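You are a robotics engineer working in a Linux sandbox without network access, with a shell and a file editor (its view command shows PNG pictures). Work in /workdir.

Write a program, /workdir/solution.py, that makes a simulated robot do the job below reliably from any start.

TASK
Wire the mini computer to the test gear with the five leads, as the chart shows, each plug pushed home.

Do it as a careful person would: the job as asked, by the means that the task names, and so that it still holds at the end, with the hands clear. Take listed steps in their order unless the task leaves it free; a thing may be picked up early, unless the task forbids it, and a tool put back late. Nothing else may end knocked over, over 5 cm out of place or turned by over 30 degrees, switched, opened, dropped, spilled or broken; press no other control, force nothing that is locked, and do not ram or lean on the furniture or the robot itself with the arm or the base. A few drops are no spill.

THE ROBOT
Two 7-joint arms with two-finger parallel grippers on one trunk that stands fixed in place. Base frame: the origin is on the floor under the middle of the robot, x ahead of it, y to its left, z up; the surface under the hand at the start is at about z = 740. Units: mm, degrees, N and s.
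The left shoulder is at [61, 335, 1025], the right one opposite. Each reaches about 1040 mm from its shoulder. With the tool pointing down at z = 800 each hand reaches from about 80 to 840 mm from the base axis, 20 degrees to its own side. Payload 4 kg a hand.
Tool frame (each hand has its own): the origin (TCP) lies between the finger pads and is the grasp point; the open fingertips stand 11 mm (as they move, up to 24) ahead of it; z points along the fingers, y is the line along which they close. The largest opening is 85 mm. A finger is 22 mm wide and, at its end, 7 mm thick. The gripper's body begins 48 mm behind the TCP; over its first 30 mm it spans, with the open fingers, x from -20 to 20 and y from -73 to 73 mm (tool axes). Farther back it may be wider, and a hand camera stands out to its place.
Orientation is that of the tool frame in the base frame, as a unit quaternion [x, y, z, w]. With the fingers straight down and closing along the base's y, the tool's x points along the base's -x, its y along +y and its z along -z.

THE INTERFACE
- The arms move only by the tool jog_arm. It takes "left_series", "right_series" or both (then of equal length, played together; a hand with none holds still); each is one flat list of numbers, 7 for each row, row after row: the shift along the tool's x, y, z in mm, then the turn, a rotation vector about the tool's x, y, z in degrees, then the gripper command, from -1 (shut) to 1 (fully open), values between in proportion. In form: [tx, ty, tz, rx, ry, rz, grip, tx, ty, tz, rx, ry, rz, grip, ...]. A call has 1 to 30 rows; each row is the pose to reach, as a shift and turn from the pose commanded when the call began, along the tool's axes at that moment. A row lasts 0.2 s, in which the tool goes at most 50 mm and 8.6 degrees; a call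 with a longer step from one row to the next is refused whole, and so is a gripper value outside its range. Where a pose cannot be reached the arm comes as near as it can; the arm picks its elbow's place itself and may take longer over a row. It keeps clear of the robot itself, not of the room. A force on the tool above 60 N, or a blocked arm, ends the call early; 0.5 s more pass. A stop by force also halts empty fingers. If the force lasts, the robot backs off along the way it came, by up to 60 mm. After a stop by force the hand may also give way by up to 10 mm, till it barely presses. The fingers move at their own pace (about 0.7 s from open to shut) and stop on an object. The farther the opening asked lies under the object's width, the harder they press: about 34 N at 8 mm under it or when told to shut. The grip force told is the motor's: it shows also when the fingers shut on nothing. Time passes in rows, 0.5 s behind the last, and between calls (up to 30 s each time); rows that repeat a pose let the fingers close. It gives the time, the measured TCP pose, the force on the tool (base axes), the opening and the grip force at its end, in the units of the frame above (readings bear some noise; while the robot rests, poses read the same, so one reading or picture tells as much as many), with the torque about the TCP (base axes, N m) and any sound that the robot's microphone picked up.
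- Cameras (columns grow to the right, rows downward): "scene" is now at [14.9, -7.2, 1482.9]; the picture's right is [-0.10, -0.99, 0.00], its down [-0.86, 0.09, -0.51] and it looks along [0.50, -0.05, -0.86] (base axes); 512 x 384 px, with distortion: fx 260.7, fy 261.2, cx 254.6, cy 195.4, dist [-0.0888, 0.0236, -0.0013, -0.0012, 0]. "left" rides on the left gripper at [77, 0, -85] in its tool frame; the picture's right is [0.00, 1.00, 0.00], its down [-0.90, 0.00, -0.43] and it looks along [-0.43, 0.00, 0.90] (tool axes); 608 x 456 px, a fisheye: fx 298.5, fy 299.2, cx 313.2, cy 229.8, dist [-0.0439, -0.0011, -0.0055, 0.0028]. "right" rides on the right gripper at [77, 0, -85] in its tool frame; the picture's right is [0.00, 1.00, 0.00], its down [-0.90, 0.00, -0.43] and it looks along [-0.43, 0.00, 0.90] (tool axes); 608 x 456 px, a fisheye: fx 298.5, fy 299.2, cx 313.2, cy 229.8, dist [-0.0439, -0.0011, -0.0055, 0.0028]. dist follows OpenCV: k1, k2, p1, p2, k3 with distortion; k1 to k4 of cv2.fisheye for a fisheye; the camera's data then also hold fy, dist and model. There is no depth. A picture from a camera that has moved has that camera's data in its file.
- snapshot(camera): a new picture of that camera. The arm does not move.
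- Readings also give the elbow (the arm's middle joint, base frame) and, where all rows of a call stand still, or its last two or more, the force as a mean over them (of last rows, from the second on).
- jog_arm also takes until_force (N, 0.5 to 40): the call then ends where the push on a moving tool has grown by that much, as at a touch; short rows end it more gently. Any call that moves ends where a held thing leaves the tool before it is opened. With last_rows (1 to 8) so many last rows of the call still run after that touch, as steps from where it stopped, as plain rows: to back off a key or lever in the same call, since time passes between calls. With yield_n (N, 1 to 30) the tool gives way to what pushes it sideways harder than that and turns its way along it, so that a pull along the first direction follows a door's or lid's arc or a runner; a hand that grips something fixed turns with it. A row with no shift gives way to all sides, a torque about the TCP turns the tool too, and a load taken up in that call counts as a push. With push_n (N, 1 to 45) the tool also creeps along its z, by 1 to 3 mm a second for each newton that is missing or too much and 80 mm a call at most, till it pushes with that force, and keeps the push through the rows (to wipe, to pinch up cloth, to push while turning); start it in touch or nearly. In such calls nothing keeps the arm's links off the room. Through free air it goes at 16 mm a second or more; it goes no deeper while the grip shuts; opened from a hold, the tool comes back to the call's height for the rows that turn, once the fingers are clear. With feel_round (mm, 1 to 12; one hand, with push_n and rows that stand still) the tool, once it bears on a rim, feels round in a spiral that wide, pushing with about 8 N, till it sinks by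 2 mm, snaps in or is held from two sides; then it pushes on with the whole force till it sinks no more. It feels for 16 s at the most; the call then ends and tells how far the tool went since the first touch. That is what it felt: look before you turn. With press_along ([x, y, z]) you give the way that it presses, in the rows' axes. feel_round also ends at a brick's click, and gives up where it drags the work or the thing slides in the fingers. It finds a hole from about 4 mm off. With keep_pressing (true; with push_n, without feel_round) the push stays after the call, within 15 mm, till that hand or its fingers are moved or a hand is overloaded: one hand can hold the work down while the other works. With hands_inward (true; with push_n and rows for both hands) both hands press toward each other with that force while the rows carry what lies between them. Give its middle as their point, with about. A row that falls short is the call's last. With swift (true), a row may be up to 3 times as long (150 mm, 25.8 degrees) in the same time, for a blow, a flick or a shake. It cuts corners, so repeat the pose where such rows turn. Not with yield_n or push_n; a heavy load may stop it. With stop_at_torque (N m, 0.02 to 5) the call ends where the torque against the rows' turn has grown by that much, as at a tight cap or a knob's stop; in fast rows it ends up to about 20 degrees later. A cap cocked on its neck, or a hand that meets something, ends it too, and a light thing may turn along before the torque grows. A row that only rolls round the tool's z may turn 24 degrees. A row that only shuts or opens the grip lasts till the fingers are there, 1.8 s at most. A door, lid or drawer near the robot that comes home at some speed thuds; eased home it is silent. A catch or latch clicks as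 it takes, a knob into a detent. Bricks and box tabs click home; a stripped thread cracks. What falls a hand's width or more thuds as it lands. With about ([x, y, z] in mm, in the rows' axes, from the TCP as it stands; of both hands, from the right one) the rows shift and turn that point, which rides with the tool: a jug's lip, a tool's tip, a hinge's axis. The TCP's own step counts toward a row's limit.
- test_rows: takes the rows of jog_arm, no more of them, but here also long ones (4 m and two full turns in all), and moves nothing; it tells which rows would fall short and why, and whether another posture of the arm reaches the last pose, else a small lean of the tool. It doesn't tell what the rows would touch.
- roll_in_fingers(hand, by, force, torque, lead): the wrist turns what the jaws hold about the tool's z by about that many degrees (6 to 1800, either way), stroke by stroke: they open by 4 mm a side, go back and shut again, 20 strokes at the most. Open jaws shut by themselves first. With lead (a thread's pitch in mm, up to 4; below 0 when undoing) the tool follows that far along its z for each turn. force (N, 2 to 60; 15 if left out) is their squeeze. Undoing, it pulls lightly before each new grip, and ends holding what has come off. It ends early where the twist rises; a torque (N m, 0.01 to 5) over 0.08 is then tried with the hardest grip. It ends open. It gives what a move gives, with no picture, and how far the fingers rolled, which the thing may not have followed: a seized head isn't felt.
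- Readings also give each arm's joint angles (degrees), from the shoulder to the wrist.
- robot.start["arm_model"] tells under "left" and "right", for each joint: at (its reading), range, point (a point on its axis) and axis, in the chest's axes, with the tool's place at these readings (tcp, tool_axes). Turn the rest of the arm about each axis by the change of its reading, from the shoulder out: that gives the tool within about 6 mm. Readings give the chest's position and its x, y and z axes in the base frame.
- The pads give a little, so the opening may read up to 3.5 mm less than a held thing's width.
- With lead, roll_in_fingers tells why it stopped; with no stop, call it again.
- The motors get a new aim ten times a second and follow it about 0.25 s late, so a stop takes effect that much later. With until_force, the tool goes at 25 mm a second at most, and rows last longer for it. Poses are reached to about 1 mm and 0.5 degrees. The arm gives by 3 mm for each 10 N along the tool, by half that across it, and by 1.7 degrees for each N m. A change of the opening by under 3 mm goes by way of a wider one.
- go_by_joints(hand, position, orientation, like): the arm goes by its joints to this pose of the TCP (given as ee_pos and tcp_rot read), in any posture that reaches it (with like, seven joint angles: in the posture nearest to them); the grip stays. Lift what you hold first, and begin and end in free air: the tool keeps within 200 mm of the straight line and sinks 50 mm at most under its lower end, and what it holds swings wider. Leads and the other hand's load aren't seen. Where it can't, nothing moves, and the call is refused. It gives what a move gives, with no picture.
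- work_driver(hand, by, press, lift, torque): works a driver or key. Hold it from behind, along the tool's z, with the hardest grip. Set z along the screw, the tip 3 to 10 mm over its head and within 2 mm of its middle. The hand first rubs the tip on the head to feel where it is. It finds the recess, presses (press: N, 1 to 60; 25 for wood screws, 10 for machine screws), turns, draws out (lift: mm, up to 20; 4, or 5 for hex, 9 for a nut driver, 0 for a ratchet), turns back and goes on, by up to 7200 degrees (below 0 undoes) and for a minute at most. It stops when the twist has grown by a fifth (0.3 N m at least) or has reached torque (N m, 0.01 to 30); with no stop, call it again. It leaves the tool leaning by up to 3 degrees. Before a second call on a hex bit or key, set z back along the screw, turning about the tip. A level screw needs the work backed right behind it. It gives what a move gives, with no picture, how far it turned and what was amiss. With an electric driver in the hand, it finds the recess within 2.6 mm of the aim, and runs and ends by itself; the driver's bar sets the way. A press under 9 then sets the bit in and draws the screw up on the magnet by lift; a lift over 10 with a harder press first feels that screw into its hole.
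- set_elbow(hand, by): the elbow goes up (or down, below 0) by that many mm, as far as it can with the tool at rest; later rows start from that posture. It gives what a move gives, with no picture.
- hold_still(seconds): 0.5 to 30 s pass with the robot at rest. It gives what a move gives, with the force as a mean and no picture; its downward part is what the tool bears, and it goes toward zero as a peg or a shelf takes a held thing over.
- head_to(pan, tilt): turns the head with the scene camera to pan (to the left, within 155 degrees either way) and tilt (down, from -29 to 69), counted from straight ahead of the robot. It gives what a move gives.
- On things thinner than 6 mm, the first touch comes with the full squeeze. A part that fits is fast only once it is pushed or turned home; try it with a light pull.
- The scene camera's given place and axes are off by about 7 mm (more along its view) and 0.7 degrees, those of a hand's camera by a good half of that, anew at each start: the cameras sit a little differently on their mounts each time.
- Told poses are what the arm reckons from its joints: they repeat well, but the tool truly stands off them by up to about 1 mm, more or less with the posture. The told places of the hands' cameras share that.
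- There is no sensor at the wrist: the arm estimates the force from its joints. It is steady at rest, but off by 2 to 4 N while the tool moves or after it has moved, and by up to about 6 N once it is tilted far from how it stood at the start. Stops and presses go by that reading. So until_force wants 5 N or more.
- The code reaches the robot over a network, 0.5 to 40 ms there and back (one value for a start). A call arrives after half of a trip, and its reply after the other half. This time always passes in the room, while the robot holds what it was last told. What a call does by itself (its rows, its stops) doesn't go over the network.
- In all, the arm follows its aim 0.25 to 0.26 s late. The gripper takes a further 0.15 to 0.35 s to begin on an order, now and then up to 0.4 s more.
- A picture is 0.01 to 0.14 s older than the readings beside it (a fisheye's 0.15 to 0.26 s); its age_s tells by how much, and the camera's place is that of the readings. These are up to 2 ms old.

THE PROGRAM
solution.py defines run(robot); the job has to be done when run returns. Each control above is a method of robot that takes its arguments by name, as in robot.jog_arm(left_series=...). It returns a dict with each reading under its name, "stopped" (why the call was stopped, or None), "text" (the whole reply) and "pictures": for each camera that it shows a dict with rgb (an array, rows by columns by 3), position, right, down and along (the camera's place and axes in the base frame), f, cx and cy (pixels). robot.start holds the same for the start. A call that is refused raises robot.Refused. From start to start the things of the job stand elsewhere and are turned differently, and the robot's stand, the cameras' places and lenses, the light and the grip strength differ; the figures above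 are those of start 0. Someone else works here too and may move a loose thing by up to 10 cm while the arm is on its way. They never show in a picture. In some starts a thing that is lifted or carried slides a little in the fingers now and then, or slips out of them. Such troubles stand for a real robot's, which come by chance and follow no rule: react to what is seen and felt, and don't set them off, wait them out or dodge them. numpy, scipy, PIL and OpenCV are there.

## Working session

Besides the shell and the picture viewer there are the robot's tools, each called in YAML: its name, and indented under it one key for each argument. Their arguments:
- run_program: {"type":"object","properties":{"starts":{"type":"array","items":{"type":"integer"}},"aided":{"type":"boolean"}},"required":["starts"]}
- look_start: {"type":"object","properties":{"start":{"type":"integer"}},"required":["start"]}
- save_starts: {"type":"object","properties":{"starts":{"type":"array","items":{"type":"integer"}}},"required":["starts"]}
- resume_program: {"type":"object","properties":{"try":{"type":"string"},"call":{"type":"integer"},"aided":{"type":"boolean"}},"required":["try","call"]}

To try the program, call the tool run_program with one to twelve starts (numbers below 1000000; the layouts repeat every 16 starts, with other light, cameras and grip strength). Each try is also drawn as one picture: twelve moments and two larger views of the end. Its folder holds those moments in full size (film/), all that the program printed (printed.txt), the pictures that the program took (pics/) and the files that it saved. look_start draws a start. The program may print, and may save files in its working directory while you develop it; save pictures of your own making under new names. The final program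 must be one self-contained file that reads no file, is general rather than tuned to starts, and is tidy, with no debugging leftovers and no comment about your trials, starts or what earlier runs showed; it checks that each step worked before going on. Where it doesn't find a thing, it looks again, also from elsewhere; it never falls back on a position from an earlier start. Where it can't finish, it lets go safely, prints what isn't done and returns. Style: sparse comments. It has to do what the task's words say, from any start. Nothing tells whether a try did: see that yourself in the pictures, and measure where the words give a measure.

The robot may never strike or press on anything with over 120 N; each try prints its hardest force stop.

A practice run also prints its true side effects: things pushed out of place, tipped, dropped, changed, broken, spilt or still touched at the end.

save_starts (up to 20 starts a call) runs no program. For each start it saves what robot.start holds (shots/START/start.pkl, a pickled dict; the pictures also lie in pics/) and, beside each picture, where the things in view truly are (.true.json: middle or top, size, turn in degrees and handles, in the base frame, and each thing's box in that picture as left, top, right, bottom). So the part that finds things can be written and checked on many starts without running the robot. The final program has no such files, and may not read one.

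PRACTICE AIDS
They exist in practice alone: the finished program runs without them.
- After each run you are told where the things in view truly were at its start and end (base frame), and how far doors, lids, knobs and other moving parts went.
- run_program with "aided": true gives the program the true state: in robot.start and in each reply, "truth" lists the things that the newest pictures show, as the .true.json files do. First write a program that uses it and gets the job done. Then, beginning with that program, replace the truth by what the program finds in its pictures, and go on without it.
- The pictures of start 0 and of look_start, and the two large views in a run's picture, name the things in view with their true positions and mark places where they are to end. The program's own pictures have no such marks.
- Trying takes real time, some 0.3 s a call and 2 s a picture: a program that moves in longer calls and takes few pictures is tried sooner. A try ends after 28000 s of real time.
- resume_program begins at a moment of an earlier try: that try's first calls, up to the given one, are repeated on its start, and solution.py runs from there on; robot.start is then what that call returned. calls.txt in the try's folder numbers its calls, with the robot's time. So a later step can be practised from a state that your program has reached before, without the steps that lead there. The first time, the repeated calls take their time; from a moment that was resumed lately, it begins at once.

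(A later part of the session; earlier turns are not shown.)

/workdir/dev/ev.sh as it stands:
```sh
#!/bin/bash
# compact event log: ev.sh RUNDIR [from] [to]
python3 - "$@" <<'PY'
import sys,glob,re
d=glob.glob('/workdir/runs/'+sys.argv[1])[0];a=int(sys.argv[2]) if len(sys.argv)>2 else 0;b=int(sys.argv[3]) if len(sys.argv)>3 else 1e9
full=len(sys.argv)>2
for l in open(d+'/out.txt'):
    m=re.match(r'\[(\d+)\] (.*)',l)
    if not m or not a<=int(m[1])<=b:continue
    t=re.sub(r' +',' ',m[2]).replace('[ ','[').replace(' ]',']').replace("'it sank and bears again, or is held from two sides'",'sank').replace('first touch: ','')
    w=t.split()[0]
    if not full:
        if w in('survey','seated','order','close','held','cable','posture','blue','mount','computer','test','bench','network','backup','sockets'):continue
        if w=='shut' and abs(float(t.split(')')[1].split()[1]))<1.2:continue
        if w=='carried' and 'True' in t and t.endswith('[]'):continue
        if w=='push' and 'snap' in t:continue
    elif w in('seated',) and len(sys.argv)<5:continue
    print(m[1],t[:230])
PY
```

run_program:
  starts: [2,4,6,7,8,9,10,11,12,13,14,15]
  aided: true

```text
start 2: the program ran to its end; ended at 586 s after 373 calls; force stops 0; side effects: none; picture: runs/014_start2/film.png
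truly, at the start (base frame, mm): black power lead middle [414.0, 176.0, 742.0]; black power plug middle [349.0, 287.0, 745.0], turned 21.0 degrees; black power plug middle [390.0, 302.0, 745.0], turned 20.0 degrees; purple video lead middle [237.0, 100.0, 742.0]; purple video plug middle [250.0, 228.0, 745.0], turned -16.0 degrees; purple video plug middle [293.0, 216.0, 745.0], turned -16.0 degrees; yellow network lead middle [443.0, -75.0, 742.0]; yellow network plug middle [400.0, 55.0, 746.0], turned 9.0 degrees; yellow network plug middle [446.0, 48.0, 746.0], turned 14.0 degrees; blue data lead middle [352.0, -193.0, 743.0]; blue data plug middle [261.0, -103.0, 744.0], turned 37.0 degrees; blue data plug middle [296.0, -77.0, 744.0], turned 31.0 degrees; green sound lead middle [428.0, -266.0, 744.0]; green sound plug middle [410.0, -139.0, 745.0], turned -2.0 degrees; green sound plug middle [438.0, -135.0, 746.0], turned 6.0 degrees; wiring chart middle [686.0, -59.0, 873.0], turned -90.0 degrees
truly, at the end (base frame, mm): black power lead middle [384.0, 186.0, 763.0]; black power plug middle [469.0, 343.0, 778.0], turned -89.0 degrees; black power plug middle [469.0, 106.0, 777.0], turned -89.0 degrees; purple video lead middle [348.0, 146.0, 761.0]; purple video plug middle [468.0, 225.0, 778.0], turned -90.0 degrees; purple video plug middle [468.0, 68.0, 778.0], turned -90.0 degrees; yellow network lead middle [350.0, -44.0, 757.0]; yellow network plug middle [473.0, 30.0, 778.0], turned -89.0 degrees; yellow network plug middle [473.0, -119.0, 778.0], turned -89.0 degrees; blue data lead middle [359.0, -127.0, 760.0]; blue data plug middle [469.0, -8.0, 778.0], turned -90.0 degrees; blue data plug middle [469.0, -245.0, 778.0], turned -90.0 degrees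; green sound lead middle [434.0, -206.0, 770.0]; green sound plug middle [473.0, -342.0, 778.0], turned -90.0 degrees; green sound plug middle [472.0, -46.0, 778.0], turned -88.0 degrees; brown mailer left inner wall middle [445.0, -588.0, 741.0], turned to 0.0 degrees (shut 90.0, open 0.0)
truly, parts that move: brown mailer left inner wall turns from 90 (shut) to 0 (open) degrees: 0 at the start, 0 to 0 on the way, 0 at the end
done 10

start 4: the program ran to its end; ended at 556 s after 338 calls; force stops 0; side effects: none; picture: runs/014_start4/film.png
truly, at the start (base frame, mm): black power lead middle [443.0, 109.0, 744.0]; black power plug middle [423.0, 220.0, 745.0], turned 24.0 degrees; black power plug middle [463.0, 238.0, 745.0], turned 24.0 degrees; purple video lead middle [330.0, -13.0, 742.0]; purple video plug middle [249.0, 86.0, 745.0], turned 29.0 degrees; purple video plug middle [288.0, 108.0, 745.0], turned 29.0 degrees; yellow network lead middle [459.0, -123.0, 751.0]; yellow network plug middle [403.0, -20.0, 746.0], turned 36.0 degrees; yellow network plug middle [439.0, 7.0, 746.0], turned 38.0 degrees; blue data lead middle [366.0, -284.0, 742.0]; blue data plug middle [278.0, -191.0, 744.0], turned 34.0 degrees; blue data plug middle [314.0, -167.0, 744.0], turned 34.0 degrees; green sound lead middle [452.0, -221.0, 746.0]; green sound plug middle [431.0, -110.0, 745.0], turned 27.0 degrees; green sound plug middle [449.0, -88.0, 747.0], turned 25.0 degrees; wiring chart middle [690.0, -105.0, 873.0], turned -90.0 degrees
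truly, at the end (base frame, mm): black power lead middle [367.0, 153.0, 759.0]; black power plug middle [469.0, 293.0, 778.0], turned -90.0 degrees; black power plug middle [469.0, 56.0, 778.0], turned -89.0 degrees; purple video lead middle [349.0, 100.0, 759.0]; purple video plug middle [468.0, 175.0, 778.0], turned -90.0 degrees; purple video plug middle [468.0, 19.0, 778.0], turned -90.0 degrees; yellow network lead middle [355.0, -85.0, 762.0]; yellow network plug middle [473.0, -20.0, 778.0], turned -90.0 degrees; yellow network plug middle [473.0, -169.0, 778.0], turned -90.0 degrees; blue data lead middle [359.0, -177.0, 762.0]; blue data plug middle [469.0, -58.0, 778.0], turned -90.0 degrees; blue data plug middle [469.0, -295.0, 778.0], turned -90.0 degrees; green sound lead middle [372.0, -241.0, 762.0]; green sound plug middle [472.0, -96.0, 778.0], turned -89.0 degrees; green sound plug middle [473.0, -392.0, 778.0], turned -90.0 degrees; brown mailer left inner wall middle [445.0, -638.0, 741.0], turned to 0.0 degrees (shut 90.0, open 0.0)
truly, parts that move: brown mailer left inner wall turns from 90 (shut) to 0 (open) degrees: 0 at the start, 0 to 0 on the way, 0 at the end
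done 10

start 6: the program ran to its end; ended at 943 s after 535 calls; force stops 0; side effects: none; picture: runs/014_start6/film.png
truly, at the start (base frame, mm): black power lead middle [466.0, 203.0, 742.0]; black power plug middle [456.0, 331.0, 745.0], turned -5.0 degrees; black power plug middle [500.0, 327.0, 745.0], turned -5.0 degrees; purple video lead middle [352.0, 198.0, 742.0]; purple video plug middle [325.0, 324.0, 745.0], turned 2.0 degrees; purple video plug middle [369.0, 325.0, 745.0], turned 2.0 degrees; yellow network lead middle [464.0, -57.0, 759.0]; yellow network plug middle [445.0, 35.0, 746.0], turned 29.0 degrees; yellow network plug middle [483.0, 56.0, 746.0], turned 29.0 degrees; blue data lead middle [379.0, -197.0, 743.0]; blue data plug middle [375.0, -68.0, 744.0], turned -8.0 degrees; blue data plug middle [419.0, -76.0, 745.0], turned -7.0 degrees; green sound lead middle [496.0, -349.0, 742.0]; green sound plug middle [478.0, -220.0, 745.0], turned -2.0 degrees; green sound plug middle [522.0, -221.0, 745.0], turned -2.0 degrees; wiring chart middle [739.0, 53.0, 873.0], turned -91.0 degrees
truly, at the end (base frame, mm): black power lead middle [407.0, 218.0, 759.0]; black power plug middle [519.0, 342.0, 779.0], turned -87.0 degrees; black power plug middle [519.0, 106.0, 778.0], turned -90.0 degrees; purple video lead middle [397.0, 145.0, 759.0]; purple video plug middle [517.0, 225.0, 778.0], turned -90.0 degrees; purple video plug middle [518.0, 68.0, 778.0], turned -90.0 degrees; yellow network lead middle [417.0, -151.0, 760.0]; yellow network plug middle [448.0, -66.0, 749.0], turned -137.0 degrees; yellow network plug middle [523.0, -119.0, 778.0], turned -90.0 degrees; blue data lead middle [409.0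, -124.0, 759.0]; blue data plug middle [519.0, -8.0, 778.0], turned -90.0 degrees; blue data plug middle [519.0, -244.0, 778.0], turned -92.0 degrees; green sound lead middle [422.0, -194.0, 761.0]; green sound plug middle [523.0, -46.0, 778.0], turned -90.0 degrees; green sound plug middle [523.0, -342.0, 778.0], turned -90.0 degrees; brown mailer left inner wall middle [495.0, -588.0, 741.0], turned to 0.0 degrees (shut 90.0, open 0.0)
truly, parts that move: brown mailer left inner wall turns from 90 (shut) to 0 (open) degrees: 0 at the start, 0 to 0 on the way, 0 at the end
done 9

start 7: the program ran to its end; ended at 622 s after 419 calls; force stops 0; side effects: none; picture: runs/014_start7/film.png
truly, at the start (base frame, mm): black power lead middle [378.0, 271.0, 742.0]; black power plug middle [417.0, 395.0, 745.0], turned -33.0 degrees; black power plug middle [454.0, 371.0, 745.0], turned -33.0 degrees; purple video lead middle [275.0, 123.0, 742.0]; purple video plug middle [266.0, 251.0, 745.0], turned -6.0 degrees; purple video plug middle [310.0, 246.0, 745.0], turned -6.0 degrees; yellow network lead middle [424.0, -59.0, 742.0]; yellow network plug middle [363.0, 56.0, 746.0], turned 18.0 degrees; yellow network plug middle [405.0, 70.0, 746.0], turned 18.0 degrees; blue data lead middle [273.0, -247.0, 742.0]; blue data plug middle [246.0, -122.0, 744.0], turned 3.0 degrees; blue data plug middle [290.0, -120.0, 744.0], turned 3.0 degrees; green sound lead middle [437.0, -293.0, 742.0]; green sound plug middle [376.0, -180.0, 745.0], turned 23.0 degrees; green sound plug middle [416.0, -163.0, 745.0], turned 23.0 degrees; wiring chart middle [690.0, -55.0, 873.0], turned -90.0 degrees
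truly, at the end (base frame, mm): black power lead middle [359.0, 221.0, 760.0]; black power plug middle [469.0, 343.0, 778.0], turned -90.0 degrees; black power plug middle [469.0, 106.0, 778.0], turned -90.0 degrees; purple video lead middle [348.0, 146.0, 758.0]; purple video plug middle [468.0, 225.0, 778.0], turned -90.0 degrees; purple video plug middle [468.0, 68.0, 778.0], turned -90.0 degrees; yellow network lead middle [412.0, -155.0, 773.0]; yellow network plug middle [438.0, -6.0, 747.0], turned -39.0 degrees; yellow network plug middle [473.0, -119.0, 778.0], turned -90.0 degrees; blue data lead middle [360.0, -128.0, 762.0]; blue data plug middle [469.0, -8.0, 779.0], turned -90.0 degrees; blue data plug middle [469.0, -245.0, 778.0], turned -90.0 degrees; green sound lead middle [390.0, -197.0, 764.0]; green sound plug middle [472.0, -46.0, 778.0], turned -90.0 degrees; green sound plug middle [472.0, -342.0, 778.0], turned -90.0 degrees; brown mailer left inner wall middle [445.0, -588.0, 741.0], turned to 0.0 degrees (shut 90.0, open 0.0)
truly, parts that move: brown mailer left inner wall turns from 90 (shut) to 0 (open) degrees: 0 at the start, 0 to 0 on the way, 0 at the end
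done 9

start 8: the program ran to its end; ended at 554 s after 358 calls; force stops 0; side effects: none; picture: runs/014_start8/film.png
truly, at the start (base frame, mm): black power lead middle [475.0, 241.0, 742.0]; black power plug middle [457.0, 368.0, 745.0], turned -2.0 degrees; black power plug middle [501.0, 367.0, 745.0], turned -2.0 degrees; purple video lead middle [325.0, -32.0, 742.0]; purple video plug middle [355.0, 92.0, 745.0], turned -22.0 degrees; purple video plug middle [396.0, 75.0, 745.0], turned -22.0 degrees; yellow network lead middle [424.0, -130.0, 743.0]; yellow network plug middle [454.0, -52.0, 747.0], turned 14.0 degrees; yellow network plug middle [496.0, -41.0, 746.0], turned 14.0 degrees; blue data lead middle [304.0, -240.0, 742.0]; blue data plug middle [328.0, -114.0, 744.0], turned -21.0 degrees; blue data plug middle [370.0, -130.0, 744.0], turned -21.0 degrees; green sound lead middle [477.0, -335.0, 742.0]; green sound plug middle [397.0, -236.0, 745.0], turned 36.0 degrees; green sound plug middle [433.0, -210.0, 745.0], turned 36.0 degrees; wiring chart middle [735.0, -122.0, 873.0], turned -90.0 degrees
truly, at the end (base frame, mm): black power lead middle [408.0, 175.0, 760.0]; black power plug middle [519.0, 293.0, 778.0], turned -90.0 degrees; black power plug middle [519.0, 56.0, 778.0], turned -90.0 degrees; purple video lead middle [398.0, 96.0, 759.0]; purple video plug middle [518.0, 175.0, 778.0], turned -90.0 degrees; purple video plug middle [518.0, 18.0, 778.0], turned -90.0 degrees; yellow network lead middle [431.0, -56.0, 754.0]; yellow network plug middle [522.0, -20.0, 779.0], turned -89.0 degrees; yellow network plug middle [523.0, -169.0, 778.0], turned -89.0 degrees; blue data lead middle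 [409.0, -177.0, 760.0]; blue data plug middle [519.0, -58.0, 778.0], turned -90.0 degrees; blue data plug middle [519.0, -295.0, 778.0], turned -90.0 degrees; green sound lead middle [424.0, -240.0, 760.0]; green sound plug middle [523.0, -96.0, 778.0], turned -90.0 degrees; green sound plug middle [523.0, -392.0, 778.0], turned -90.0 degrees; brown mailer left inner wall middle [495.0, -638.0, 741.0], turned to 0.0 degrees (shut 90.0, open 0.0)
truly, parts that move: brown mailer left inner wall turns from 90 (shut) to 0 (open) degrees: 0 at the start, 0 to 0 on the way, 0 at the end
done 10

start 9: the program ran to its end; ended at 528 s after 342 calls; force stops 0; side effects: none; picture: runs/014_start9/film.png
truly, at the start (base frame, mm): black power lead middle [381.0, 260.0, 742.0]; black power plug middle [322.0, 374.0, 745.0], turned 18.0 degrees; black power plug middle [363.0, 387.0, 745.0], turned 18.0 degrees; purple video lead middle [278.0, 97.0, 742.0]; purple video plug middle [251.0, 223.0, 745.0], turned 2.0 degrees; purple video plug middle [295.0, 224.0, 745.0], turned 2.0 degrees; yellow network lead middle [382.0, -30.0, 742.0]; yellow network plug middle [422.0, 94.0, 746.0], turned -28.0 degrees; yellow network plug middle [461.0, 73.0, 746.0], turned -28.0 degrees; blue data lead middle [226.0, -176.0, 742.0]; blue data plug middle [259.0, -52.0, 744.0], turned -25.0 degrees; blue data plug middle [299.0, -71.0, 744.0], turned -25.0 degrees; green sound lead middle [310.0, -304.0, 742.0]; green sound plug middle [328.0, -174.0, 745.0], turned -18.0 degrees; green sound plug middle [370.0, -188.0, 745.0], turned -18.0 degrees; wiring chart middle [690.0, -54.0, 873.0], turned -91.0 degrees
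truly, at the end (base frame, mm): black power lead middle [358.0, 223.0, 760.0]; black power plug middle [469.0, 343.0, 778.0], turned -90.0 degrees; black power plug middle [469.0, 106.0, 778.0], turned -90.0 degrees; purple video lead middle [348.0, 145.0, 758.0]; purple video plug middle [468.0, 225.0, 778.0], turned -90.0 degrees; purple video plug middle [468.0, 68.0, 778.0], turned -90.0 degrees; yellow network lead middle [358.0, -29.0, 767.0]; yellow network plug middle [473.0, 30.0, 778.0], turned -90.0 degrees; yellow network plug middle [473.0, -118.0, 778.0], turned -91.0 degrees; blue data lead middle [359.0, -126.0, 759.0]; blue data plug middle [469.0, -8.0, 778.0], turned -90.0 degrees; blue data plug middle [469.0, -245.0, 778.0], turned -90.0 degrees; green sound lead middle [372.0, -195.0, 760.0]; green sound plug middle [472.0, -46.0, 778.0], turned -89.0 degrees; green sound plug middle [473.0, -342.0, 778.0], turned -90.0 degrees; brown mailer left inner wall middle [445.0, -588.0, 741.0], turned to 0.0 degrees (shut 90.0, open 0.0)
truly, parts that move: brown mailer left inner wall turns from 90 (shut) to 0 (open) degrees: 0 at the start, 0 to 0 on the way, 0 at the end
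done 10

start 10: the program ran to its end; ended at 662 s after 420 calls; force stops 0; side effects: none; picture: runs/014_start10/film.png
truly, at the start (base frame, mm): black power lead middle [375.0, 255.0, 742.0]; black power plug middle [432.0, 370.0, 745.0], turned -36.0 degrees; black power plug middle [467.0, 345.0, 745.0], turned -36.0 degrees; purple video lead middle [331.0, 31.0, 742.0]; purple video plug middle [255.0, 133.0, 745.0], turned 27.0 degrees; purple video plug middle [294.0, 153.0, 745.0], turned 27.0 degrees; yellow network lead middle [441.0, -27.0, 750.0]; yellow network plug middle [430.0, 86.0, 746.0], turned 11.0 degrees; yellow network plug middle [473.0, 95.0, 746.0], turned 11.0 degrees; blue data lead middle [263.0, -252.0, 742.0]; blue data plug middle [296.0, -128.0, 744.0], turned -25.0 degrees; blue data plug middle [336.0, -146.0, 744.0], turned -25.0 degrees; green sound lead middle [449.0, -229.0, 742.0]; green sound plug middle [424.0, -100.0, 745.0], turned 1.0 degrees; green sound plug middle [468.0, -99.0, 745.0], turned 2.0 degrees; wiring chart middle [690.0, -55.0, 873.0], turned -90.0 degrees
truly, at the end (base frame, mm): black power lead middle [369.0, 196.0, 759.0]; black power plug middle [469.0, 343.0, 778.0], turned -90.0 degrees; black power plug middle [469.0, 106.0, 778.0], turned -90.0 degrees; purple video lead middle [348.0, 145.0, 761.0]; purple video plug middle [468.0, 225.0, 778.0], turned -90.0 degrees; purple video plug middle [468.0, 68.0, 778.0], turned -90.0 degrees; yellow network lead middle [369.0, 1.0, 761.0]; yellow network plug middle [473.0, 30.0, 778.0], turned -90.0 degrees; yellow network plug middle [473.0, -119.0, 778.0], turned -90.0 degrees; blue data lead middle [358.0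, -125.0, 762.0]; blue data plug middle [469.0, -8.0, 778.0], turned -90.0 degrees; blue data plug middle [469.0, -245.0, 778.0], turned -90.0 degrees; green sound lead middle [374.0, -201.0, 767.0]; green sound plug middle [472.0, -46.0, 778.0], turned -90.0 degrees; green sound plug middle [473.0, -342.0, 778.0], turned -91.0 degrees; brown mailer left inner wall middle [445.0, -588.0, 741.0], turned to 0.0 degrees (shut 90.0, open 0.0)
truly, parts that move: brown mailer left inner wall turns from 90 (shut) to 0 (open) degrees: 0 at the start, 0 to 0 on the way, 0 at the end; brown mailer left front ear turns from 90 (shut) to 0 (open) degrees: -0 at the start, -0 to -0 on the way, -0 at the end
done 10

start 11: the program ran to its end; ended at 681 s after 447 calls; force stops 0; side effects: none; picture: runs/014_start11/film.png
truly, at the start (base frame, mm): black power lead middle [558.0, 228.0, 742.0]; black power plug middle [524.0, 346.0, 745.0], turned 18.0 degrees; black power plug middle [566.0, 359.0, 745.0], turned 18.0 degrees; purple video lead middle [310.0, 126.0, 741.0]; purple video plug middle [348.0, 248.0, 745.0], turned -27.0 degrees; purple video plug middle [387.0, 228.0, 745.0], turned -27.0 degrees; yellow network lead middle [517.0, -124.0, 742.0]; yellow network plug middle [433.0, -25.0, 746.0], turned 31.0 degrees; yellow network plug middle [470.0, -3.0, 746.0], turned 31.0 degrees; blue data lead middle [339.0, -250.0, 742.0]; blue data plug middle [375.0, -127.0, 744.0], turned -26.0 degrees; blue data plug middle [414.0, -146.0, 744.0], turned -26.0 degrees; green sound lead middle [516.0, -358.0, 742.0]; green sound plug middle [438.0, -256.0, 745.0], turned 32.0 degrees; green sound plug middle [475.0, -232.0, 745.0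], turned 32.0 degrees; wiring chart middle [788.0, -129.0, 873.0], turned -90.0 degrees
truly, at the end (base frame, mm): black power lead middle [459.0, 181.0, 759.0]; black power plug middle [569.0, 293.0, 778.0], turned -90.0 degrees; black power plug middle [569.0, 56.0, 778.0], turned -90.0 degrees; purple video lead middle [448.0, 95.0, 759.0]; purple video plug middle [568.0, 175.0, 778.0], turned -90.0 degrees; purple video plug middle [568.0, 18.0, 778.0], turned -90.0 degrees; yellow network lead middle [453.0, -95.0, 762.0]; yellow network plug middle [573.0, -20.0, 778.0], turned -90.0 degrees; yellow network plug middle [573.0, -169.0, 778.0], turned -90.0 degrees; blue data lead middle [459.0, -178.0, 762.0]; blue data plug middle [569.0, -58.0, 778.0], turned -90.0 degrees; blue data plug middle [569.0, -295.0, 779.0], turned -90.0 degrees; green sound lead middle [474.0, -242.0, 762.0]; green sound plug middle [572.0, -96.0, 778.0], turned -89.0 degrees; green sound plug middle [573.0, -392.0, 778.0], turned -90.0 degrees; brown mailer left inner wall middle [545.0, -638.0, 741.0], turned to 0.0 degrees (shut 90.0, open 0.0)
truly, parts that move: brown mailer left inner wall turns from 90 (shut) to 0 (open) degrees: 0 at the start, 0 to 0 on the way, 0 at the end
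done 10

start 12: the program ran to its end; ended at 571 s after 372 calls; force stops 0; side effects: none; picture: runs/014_start12/film.png
truly, at the start (base frame, mm): black power lead middle [438.0, 248.0, 742.0]; black power plug middle [381.0, 355.0, 745.0], turned 30.0 degrees; black power plug middle [419.0, 377.0, 745.0], turned 30.0 degrees; purple video lead middle [336.0, 149.0, 742.0]; purple video plug middle [322.0, 276.0, 745.0], turned -3.0 degrees; purple video plug middle [366.0, 273.0, 745.0], turned -3.0 degrees; yellow network lead middle [404.0, -61.0, 742.0]; yellow network plug middle [409.0, 69.0, 746.0], turned -12.0 degrees; yellow network plug middle [452.0, 60.0, 746.0], turned -12.0 degrees; blue data lead middle [294.0, -177.0, 742.0]; blue data plug middle [258.0, -54.0, 744.0], turned 7.0 degrees; blue data plug middle [301.0, -49.0, 744.0], turned 7.0 degrees; green sound lead middle [348.0, -336.0, 742.0]; green sound plug middle [335.0, -206.0, 745.0], turned -4.0 degrees; green sound plug middle [379.0, -209.0, 745.0], turned -4.0 degrees; wiring chart middle [690.0, -55.0, 873.0], turned -90.0 degrees
truly, at the end (base frame, mm): black power lead middle [357.0, 229.0, 759.0]; black power plug middle [469.0, 343.0, 778.0], turned -90.0 degrees; black power plug middle [469.0, 106.0, 778.0], turned -90.0 degrees; purple video lead middle [348.0, 147.0, 758.0]; purple video plug middle [468.0, 225.0, 778.0], turned -90.0 degrees; purple video plug middle [468.0, 68.0, 778.0], turned -90.0 degrees; yellow network lead middle [432.0, -130.0, 776.0]; yellow network plug middle [473.0, 29.0, 778.0], turned -88.0 degrees; yellow network plug middle [472.0, -121.0, 778.0], turned -84.0 degrees; blue data lead middle [358.0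, -126.0, 759.0]; blue data plug middle [469.0, -8.0, 778.0], turned -90.0 degrees; blue data plug middle [469.0, -244.0, 778.0], turned -91.0 degrees; green sound lead middle [401.0, -200.0, 764.0]; green sound plug middle [472.0, -46.0, 778.0], turned -90.0 degrees; green sound plug middle [472.0, -342.0, 778.0], turned -90.0 degrees; brown mailer left inner wall middle [445.0, -588.0, 741.0], turned to 0.0 degrees (shut 90.0, open 0.0)
truly, parts that move: brown mailer left inner wall turns from 90 (shut) to 0 (open) degrees: 0 at the start, 0 to 0 on the way, 0 at the end
done 10

start 13: the program ran to its end; ended at 532 s after 340 calls; force stops 0; side effects: none; picture: runs/014_start13/film.png
truly, at the start (base frame, mm): black power lead middle [315.0, 229.0, 742.0]; black power plug middle [295.0, 357.0, 745.0], turned -31.0 degrees; black power plug middle [333.0, 334.0, 745.0], turned -31.0 degrees; purple video lead middle [242.0, 92.0, 742.0]; purple video plug middle [252.0, 220.0, 745.0], turned -14.0 degrees; purple video plug middle [295.0, 209.0, 745.0], turned -14.0 degrees; yellow network lead middle [404.0, -40.0, 742.0]; yellow network plug middle [408.0, 87.0, 746.0], turned -5.0 degrees; yellow network plug middle [452.0, 83.0, 746.0], turned -5.0 degrees; blue data lead middle [284.0, -236.0, 742.0]; blue data plug middle [251.0, -112.0, 744.0], turned 5.0 degrees; blue data plug middle [295.0, -108.0, 744.0], turned 5.0 degrees; green sound lead middle [411.0, -219.0, 742.0]; green sound plug middle [433.0, -90.0, 745.0], turned -19.0 degrees; green sound plug middle [475.0, -105.0, 745.0], turned -19.0 degrees; wiring chart middle [690.0, -55.0, 873.0], turned -90.0 degrees
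truly, at the end (base frame, mm): black power lead middle [364.0, 210.0, 762.0]; black power plug middle [469.0, 343.0, 778.0], turned -90.0 degrees; black power plug middle [469.0, 106.0, 778.0], turned -90.0 degrees; purple video lead middle [353.0, 126.0, 757.0]; purple video plug middle [468.0, 225.0, 778.0], turned -90.0 degrees; purple video plug middle [468.0, 68.0, 778.0], turned -90.0 degrees; yellow network lead middle [350.0, -39.0, 758.0]; yellow network plug middle [473.0, 30.0, 778.0], turned -90.0 degrees; yellow network plug middle [473.0, -119.0, 778.0], turned -90.0 degrees; blue data lead middle [359.0, -127.0, 759.0]; blue data plug middle [469.0, -8.0, 778.0], turned -90.0 degrees; blue data plug middle [469.0, -245.0, 778.0], turned -90.0 degrees; green sound lead middle [371.0, -195.0, 760.0]; green sound plug middle [472.0, -46.0, 778.0], turned -89.0 degrees; green sound plug middle [472.0, -342.0, 778.0], turned -90.0 degrees; brown mailer left inner wall middle [445.0, -588.0, 741.0], turned to 0.0 degrees (shut 90.0, open 0.0)
truly, parts that move: brown mailer left inner wall turns from 90 (shut) to 0 (open) degrees: 0 at the start, 0 to 0 on the way, 0 at the end
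done 10

start 14: the program ran to its end; ended at 466 s after 298 calls; force stops 0; side effects: none; picture: runs/014_start14/film.png
truly, at the start (base frame, mm): black power lead middle [452.0, 283.0, 742.0]; black power plug middle [439.0, 411.0, 745.0], turned -25.0 degrees; black power plug middle [479.0, 392.0, 745.0], turned -25.0 degrees; purple video lead middle [385.0, 177.0, 742.0]; purple video plug middle [359.0, 302.0, 745.0], turned 2.0 degrees; purple video plug middle [403.0, 304.0, 745.0], turned 2.0 degrees; yellow network lead middle [535.0, 55.0, 742.0]; yellow network plug middle [482.0, 174.0, 746.0], turned 14.0 degrees; yellow network plug middle [524.0, 185.0, 746.0], turned 14.0 degrees; blue data lead middle [370.0, -144.0, 742.0]; blue data plug middle [368.0, -16.0, 744.0], turned -9.0 degrees; blue data plug middle [411.0, -22.0, 744.0], turned -9.0 degrees; green sound lead middle [516.0, -182.0, 742.0]; green sound plug middle [509.0, -52.0, 745.0], turned -7.0 degrees; green sound plug middle [553.0, -57.0, 745.0], turned -7.0 degrees
truly, at the end (base frame, mm): black power lead middle [460.0, 311.0, 761.0]; black power plug middle [569.0, 443.0, 778.0], turned -90.0 degrees; black power plug middle [569.0, 206.0, 778.0], turned -90.0 degrees; purple video lead middle [450.0, 233.0, 758.0]; purple video plug middle [568.0, 325.0, 778.0], turned -90.0 degrees; purple video plug middle [568.0, 168.0, 778.0], turned -90.0 degrees; yellow network lead middle [531.0, 22.0, 758.0]; yellow network plug middle [573.0, 130.0, 778.0], turned -90.0 degrees; yellow network plug middle [573.0, -19.0, 778.0], turned -90.0 degrees; blue data lead middle [459.0, -27.0, 760.0]; blue data plug middle [569.0, 92.0, 778.0], turned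 -90.0 degrees; blue data plug middle [569.0, -145.0, 778.0], turned -90.0 degrees; green sound lead middle [471.0, -94.0, 759.0]; green sound plug middle [572.0, 54.0, 778.0], turned -90.0 degrees; green sound plug middle [572.0, -242.0, 778.0], turned -90.0 degrees; brown mailer left inner wall middle [545.0, -488.0, 741.0], turned to 0.0 degrees (shut 90.0, open 0.0)
truly, parts that move: brown mailer left front ear turns from 90 (shut) to 0 (open) degrees: -0 at the start, -0 to -0 on the way, -0 at the end; brown mailer left inner wall turns from 90 (shut) to 0 (open) degrees: 0 at the start, 0 to 0 on the way, 0 at the end
done 10

start 15: the program ran to its end; ended at 588 s after 372 calls; force stops 0; side effects: none; picture: runs/014_start15/film.png
truly, at the start (base frame, mm): black power lead middle [385.0, 151.0, 749.0]; black power plug middle [324.0, 236.0, 745.0], turned -15.0 degrees; black power plug middle [367.0, 222.0, 745.0], turned -17.0 degrees; purple video lead middle [273.0, 28.0, 754.0]; purple video plug middle [236.0, 146.0, 745.0], turned 2.0 degrees; purple video plug middle [280.0, 148.0, 745.0], turned 2.0 degrees; yellow network lead middle [334.0, -47.0, 742.0]; yellow network plug middle [335.0, 85.0, 746.0], turned -17.0 degrees; yellow network plug middle [377.0, 72.0, 747.0], turned -17.0 degrees; blue data lead middle [250.0, -194.0, 742.0]; blue data plug middle [252.0, -66.0, 744.0], turned -11.0 degrees; blue data plug middle [295.0, -74.0, 744.0], turned -11.0 degrees; green sound lead middle [408.0, -254.0, 742.0]; green sound plug middle [425.0, -124.0, 745.0], turned -17.0 degrees; green sound plug middle [467.0, -137.0, 745.0], turned -17.0 degrees; wiring chart middle [690.0, -105.0, 873.0], turned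 -90.0 degrees
truly, at the end (base frame, mm): black power lead middle [422.0, 159.0, 758.0]; black power plug middle [469.0, 56.0, 778.0], turned -90.0 degrees; black power plug middle [469.0, 293.0, 778.0], turned -90.0 degrees; purple video lead middle [351.0, 81.0, 766.0]; purple video plug middle [468.0, 175.0, 778.0], turned -90.0 degrees; purple video plug middle [468.0, 18.0, 778.0], turned -90.0 degrees; yellow network lead middle [351.0, -104.0, 759.0]; yellow network plug middle [473.0, -20.0, 778.0], turned -89.0 degrees; yellow network plug middle [473.0, -169.0, 778.0], turned -90.0 degrees; blue data lead middle [360.0, -182.0, 760.0]; blue data plug middle [469.0, -58.0, 778.0], turned -90.0 degrees; blue data plug middle [469.0, -295.0, 779.0], turned -90.0 degrees; green sound lead middle [372.0, -244.0, 759.0]; green sound plug middle [472.0, -96.0, 777.0], turned -89.0 degrees; green sound plug middle [473.0, -392.0, 778.0], turned -90.0 degrees; brown mailer left inner wall middle [445.0, -638.0, 741.0], turned to 0.0 degrees (shut 90.0, open 0.0)
truly, parts that move: brown mailer left inner wall turns from 90 (shut) to 0 (open) degrees: 0 at the start, 0 to 0 on the way, 0 at the end
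done 10
```

```bash
cd /workdir; for s in 6 7; do echo == $s; dev/ev.sh 014_start$s | cut -c1-190; done
```

```text
== 6
18  socket computer POWER 0.99 [0. -1.2 0.] 36.4
18  socket computer VIDEO 0.97 [0. -0.8 0.] 30.8
18  socket computer NET 0.97 [0. 0. 0.] 20.0
18  socket computer USB 0.97 [0. 0.4 -0.4] 21.2
18  socket computer SOUND 0.96 [0. 0.8 0.] 31.2
20  socket test screen VIDEO 0.7 [0. -0.8 -0.4] 32.0
22  socket bench supply MINI 0.95 [0. 0.4 -0.8] 22.4
22  socket bench supply MINI 0.96 [0. 0. -0.8] 32.0
24  socket network switch TEST 0.69 [0. 0.8 2.] 27.2
24  socket network switch TEST 0.72 [0. 1.6 2.4] 31.6
26  socket backup drive USB 0.98 [0. 0.4 2.] 20.8
28  socket test speaker INPUT 0.74 [0. 0.8 0.8] 32.0
36 PLUG network switch TEST right [484. 54. 747.] 121
59 PLUG computer NET right [461. -30. 747.] 106
72  push 14 [8.9 0.4 0.5] [-0.7 0. -1.3] ['[3.1, 0.1, -0.6]', sank]
73  push 24 [10.2 0.8 1.2] [-22.9 -6.9 5.6] []
76  push 14 [9. 0.6 1.5] [-1.7 0.5 -0.7] ['[3.3, 0.4, -0.2]', sank]
77  push 24 [10.1 0.8 1.9] [-21.2 -5.5 3.] []
81  push 14 [9.2 0.6 1.1] [-2.4 0.2 -0.8] ['[5.8, 0.7, 4.6]', sank]
82  push 24 [10.2 0.7 1.6] [-22.7 -6.1 6.3] []
83  FAILED
96 PLUG computer NET left [480. -28. 747.] 71
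112  push 14 [15.1 -0.1 2.8] [-2. -1.3 0.5] ['[4.1, 0.3, 2.0]', sank]
113  push 24 [16.4 -0.7 2.9] [-21.5 3.5 7.] []
116  push 14 [11.7 0.2 4.2] [-5.4 -7.1 -4.9] ['[0.1, 0.3, 0.1]']
117  push 24 [13. 0.5 4.4] [-22.5 -3. -0.6] []
121  push 14 [15.1 -0.2 2.4] [-2.4 -3.4 -0.5] ['[5.4, 0.0, 6.4]', sank]
122  push 24 [16.3 -0.4 2.6] [-21.5 3.4 6.3] []
123  FAILED
136 PLUG computer NET left [486. -27. 747.] 65
151  push 14 [6.5 -1.1 1.8] [0.4 -2.1 1.2] ['[2.8, -0.7, 1.7]', sank]
154  push 14 [4.2 -0.3 4.1] [-7.1 -6. 4.6] ['[-0.1, 0.4, 0.2]']
157  push 14 [6.7 -0.6 2.1] [0. -1. -1.3] ['[4.7, -0.9, 6.4]', sank]
158  FAILED
171 PLUG computer NET left [494. -23. 747.] 60
178  gone TRUE d[11.4 10.3 -71.9] 29 tilt51
186 PULL net right 25.99 31.0 (([442.5, -66.6, 742.]), 4.282388599298586) (([397.4, -124.9, 742.]), -53.232359636827354) [(([440., -181.]), -53)]
196 PULL power left 31.41 45 (([446.7, 112.7, 742.]), (155.2996865683286)) (([284.5, 93.7, 742.]), (120.66835251986697)) [(([453., 251.]), 50), (([410., 256.]), 50)]
204  pinched 2.7
205  drawn 2.7 [1.3 -0.4 1.3] []
216 PLUG computer POWER left [460. 219. 745.] 54
240 PLUG bench supply MINI left [394. 271. 745.] 41
264 PLUG computer VIDEO left [369. 325. 745.] 92
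287 PLUG test screen VIDEO left [327. 293. 745.] 79
311 PULL sound right -30.0 40 (([477., -273., 742.]), np.float32(87.0157)) (([417., -213., 742.]), np.float32(87.0157)) []
320  pinched 2.0
321  drawn 2.0 [-0.9 0.2 0.] []
332 PULL sound right 21.28 43.0 (([477.8, -318.2, 742.]), 57.66161603978232) (([443.6, -298.5, 742.]), 71.56795587070856) [(([479., -192.]), 72)]
340  pinched 2.3
341  drawn 2.3 [-0.7 1.2 0.8] []
352 PULL sound right 29.06 31.0 (([468.9, -265.8, 742.]), 58.12503508001479) (([446.8, -255.9, 742.]), 70.8597215613745) [(([470., -188.]), 71)]
360  pinched 2.0
361  drawn 2.0 [-0.5 1.2 0.3] []
372 PLUG test speaker INPUT right [478. -191. 745.] 63
398 PLUG computer SOUND right [416. -240. 745.] 50
422 PLUG computer USB right [372. -66. 744.] 68
446 PULL usb right 24.79 37.0 (([361.9, -30.4, 742.]), -40.900496891862126) (([317.5, -43.2, 742.]), -85.40683436744973) [(([325., -135.]), -85)]
453  pinched 2.3
454  drawn 2.3 [-0.7 0.9 -0.7] []
465 PLUG backup drive USB right [391. -101. 744.] -40
493 PLUG computer NET right [452. -81. 746.] 49
498  gone TRUE d[-5.5 10.2 -77.8] -47 tilt91
506 PLUG computer NET right [453. -80. 746.] 53
508  gone TRUE d[-7.4 9.2 -76.7] -47 tilt91
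516 PULL net right 11.53 55.0 (([392.8, -208.7, 742.]), 120.70837881236646) (([399.5, -200.9, 742.]), 133.93346882606755) [(([295., -93.]), 134)]
523  pinched 2.3
524  drawn 2.3 [-1. 1.6 0.7] []
== 7
18  socket computer POWER 0.97 [0. -1.2 -0.8] 0.0
18  socket computer VIDEO 0.97 [0. -0.8 -0.4] 31.6
18  socket computer NET 0.98 [0. -0.4 -0.4] 19.6
18  socket computer USB 0.96 [0. 0. -0.4] 21.6
18  socket computer SOUND 0.97 [0. 0.8 0.] 0.0
20  socket test screen VIDEO 0.81 [0. 0. 0.] 32.0
22  socket bench supply MINI 0.92 [0. 0.4 0.4] 21.6
22  socket bench supply MINI 0.96 [0. -0.4 0.] 32.4
24  socket network switch TEST 0.72 [0. -1.6 1.6] 27.2
24  socket network switch TEST 0.71 [0. -0.8 1.6] 31.6
26  socket backup drive USB 0.98 [0. -1.6 1.2] 20.4
28  socket test speaker INPUT 0.76 [0. -1.2 1.2] 29.2
36 PLUG network switch TEST right [406. 65. 746.] 106
59 PLUG computer NET left [385. -29. 746.] 104
83 PLUG computer VIDEO left [309. 245. 746.] 83
106 PLUG test screen VIDEO left [266. 248. 746.] 79
130 PULL power left 14.17 45 (([329.6, 221.6, 742.]), (69.59845919296089)) (([240.1, 179.4, 742.]), (55.42598738989358)) [(([397., 299.]), 50), (([360., 323.]), 50)]
140  pinched 0.0
151 PULL power left 13.08 45 (([332.7, 231.7, 742.]), (65.02750127491237)) (([246., 188., 742.]), (51.14766231044379)) [(([397., 300.]), 50), (([360., 323.]), 50)]
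159  pinched 1.3
160  drawn 1.3 [-0.3 -0.9 1.9] []
171 PLUG computer POWER left [385. 304. 745.] 40
194 PLUG bench supply MINI left [352. 323. 745.] 51
218 PLUG test speaker INPUT right [417. -168. 745.] 111
242 PLUG computer SOUND right [346. -241. 745.] 101
265 PLUG backup drive USB right [293. -97. 744.] 84
275 PLUG computer USB right [246. -123. 744.] 92
298 PLUG backup drive USB right [327. -96. 744.] -14
323 POP
328 TOUCH computer POWER 10.8 True
329  push 18 [6.2 -0. -0.4] [-18.6 0.7 4.5] []
337 TOUCH computer VIDEO 21.2 True
338  push 18 [6.8 0.1 0.8] [-18. 2.3 8.9] []
345 TOUCH computer NET 0.0 False
353 TOUCH computer USB 17.3 True
354  push 18 [7.1 -1.2 0.8] [-19.5 -8.2 5.] []
361 TOUCH computer SOUND 10.1 True
362  push 18 [11.5 -0.9 -0.3] [-18.4 -6.8 7.5] []
370 TOUCH bench supply MINI 10.8 True
371  push 18 [6.1 -0.1 0.3] [-16.9 -3.5 4.7] []
380 TOUCH test screen VIDEO 21.2 True
381  push 18 [6.3 -0.5 0.6] [-18.2 0.4 8.1] []
388 TOUCH network switch TEST 15.1 True
389  push 18 [9. 0.1 0.3] [-17.5 -5.8 5.5] []
396 TOUCH backup drive USB 17.3 True
397  push 18 [7.3 0.5 -0.1] [-18. -1. 5.] []
405 TOUCH test speaker INPUT 9.5 True
406  push 18 [11.8 -0.4 0.5] [-18.4 -1.1 6.2] []
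```

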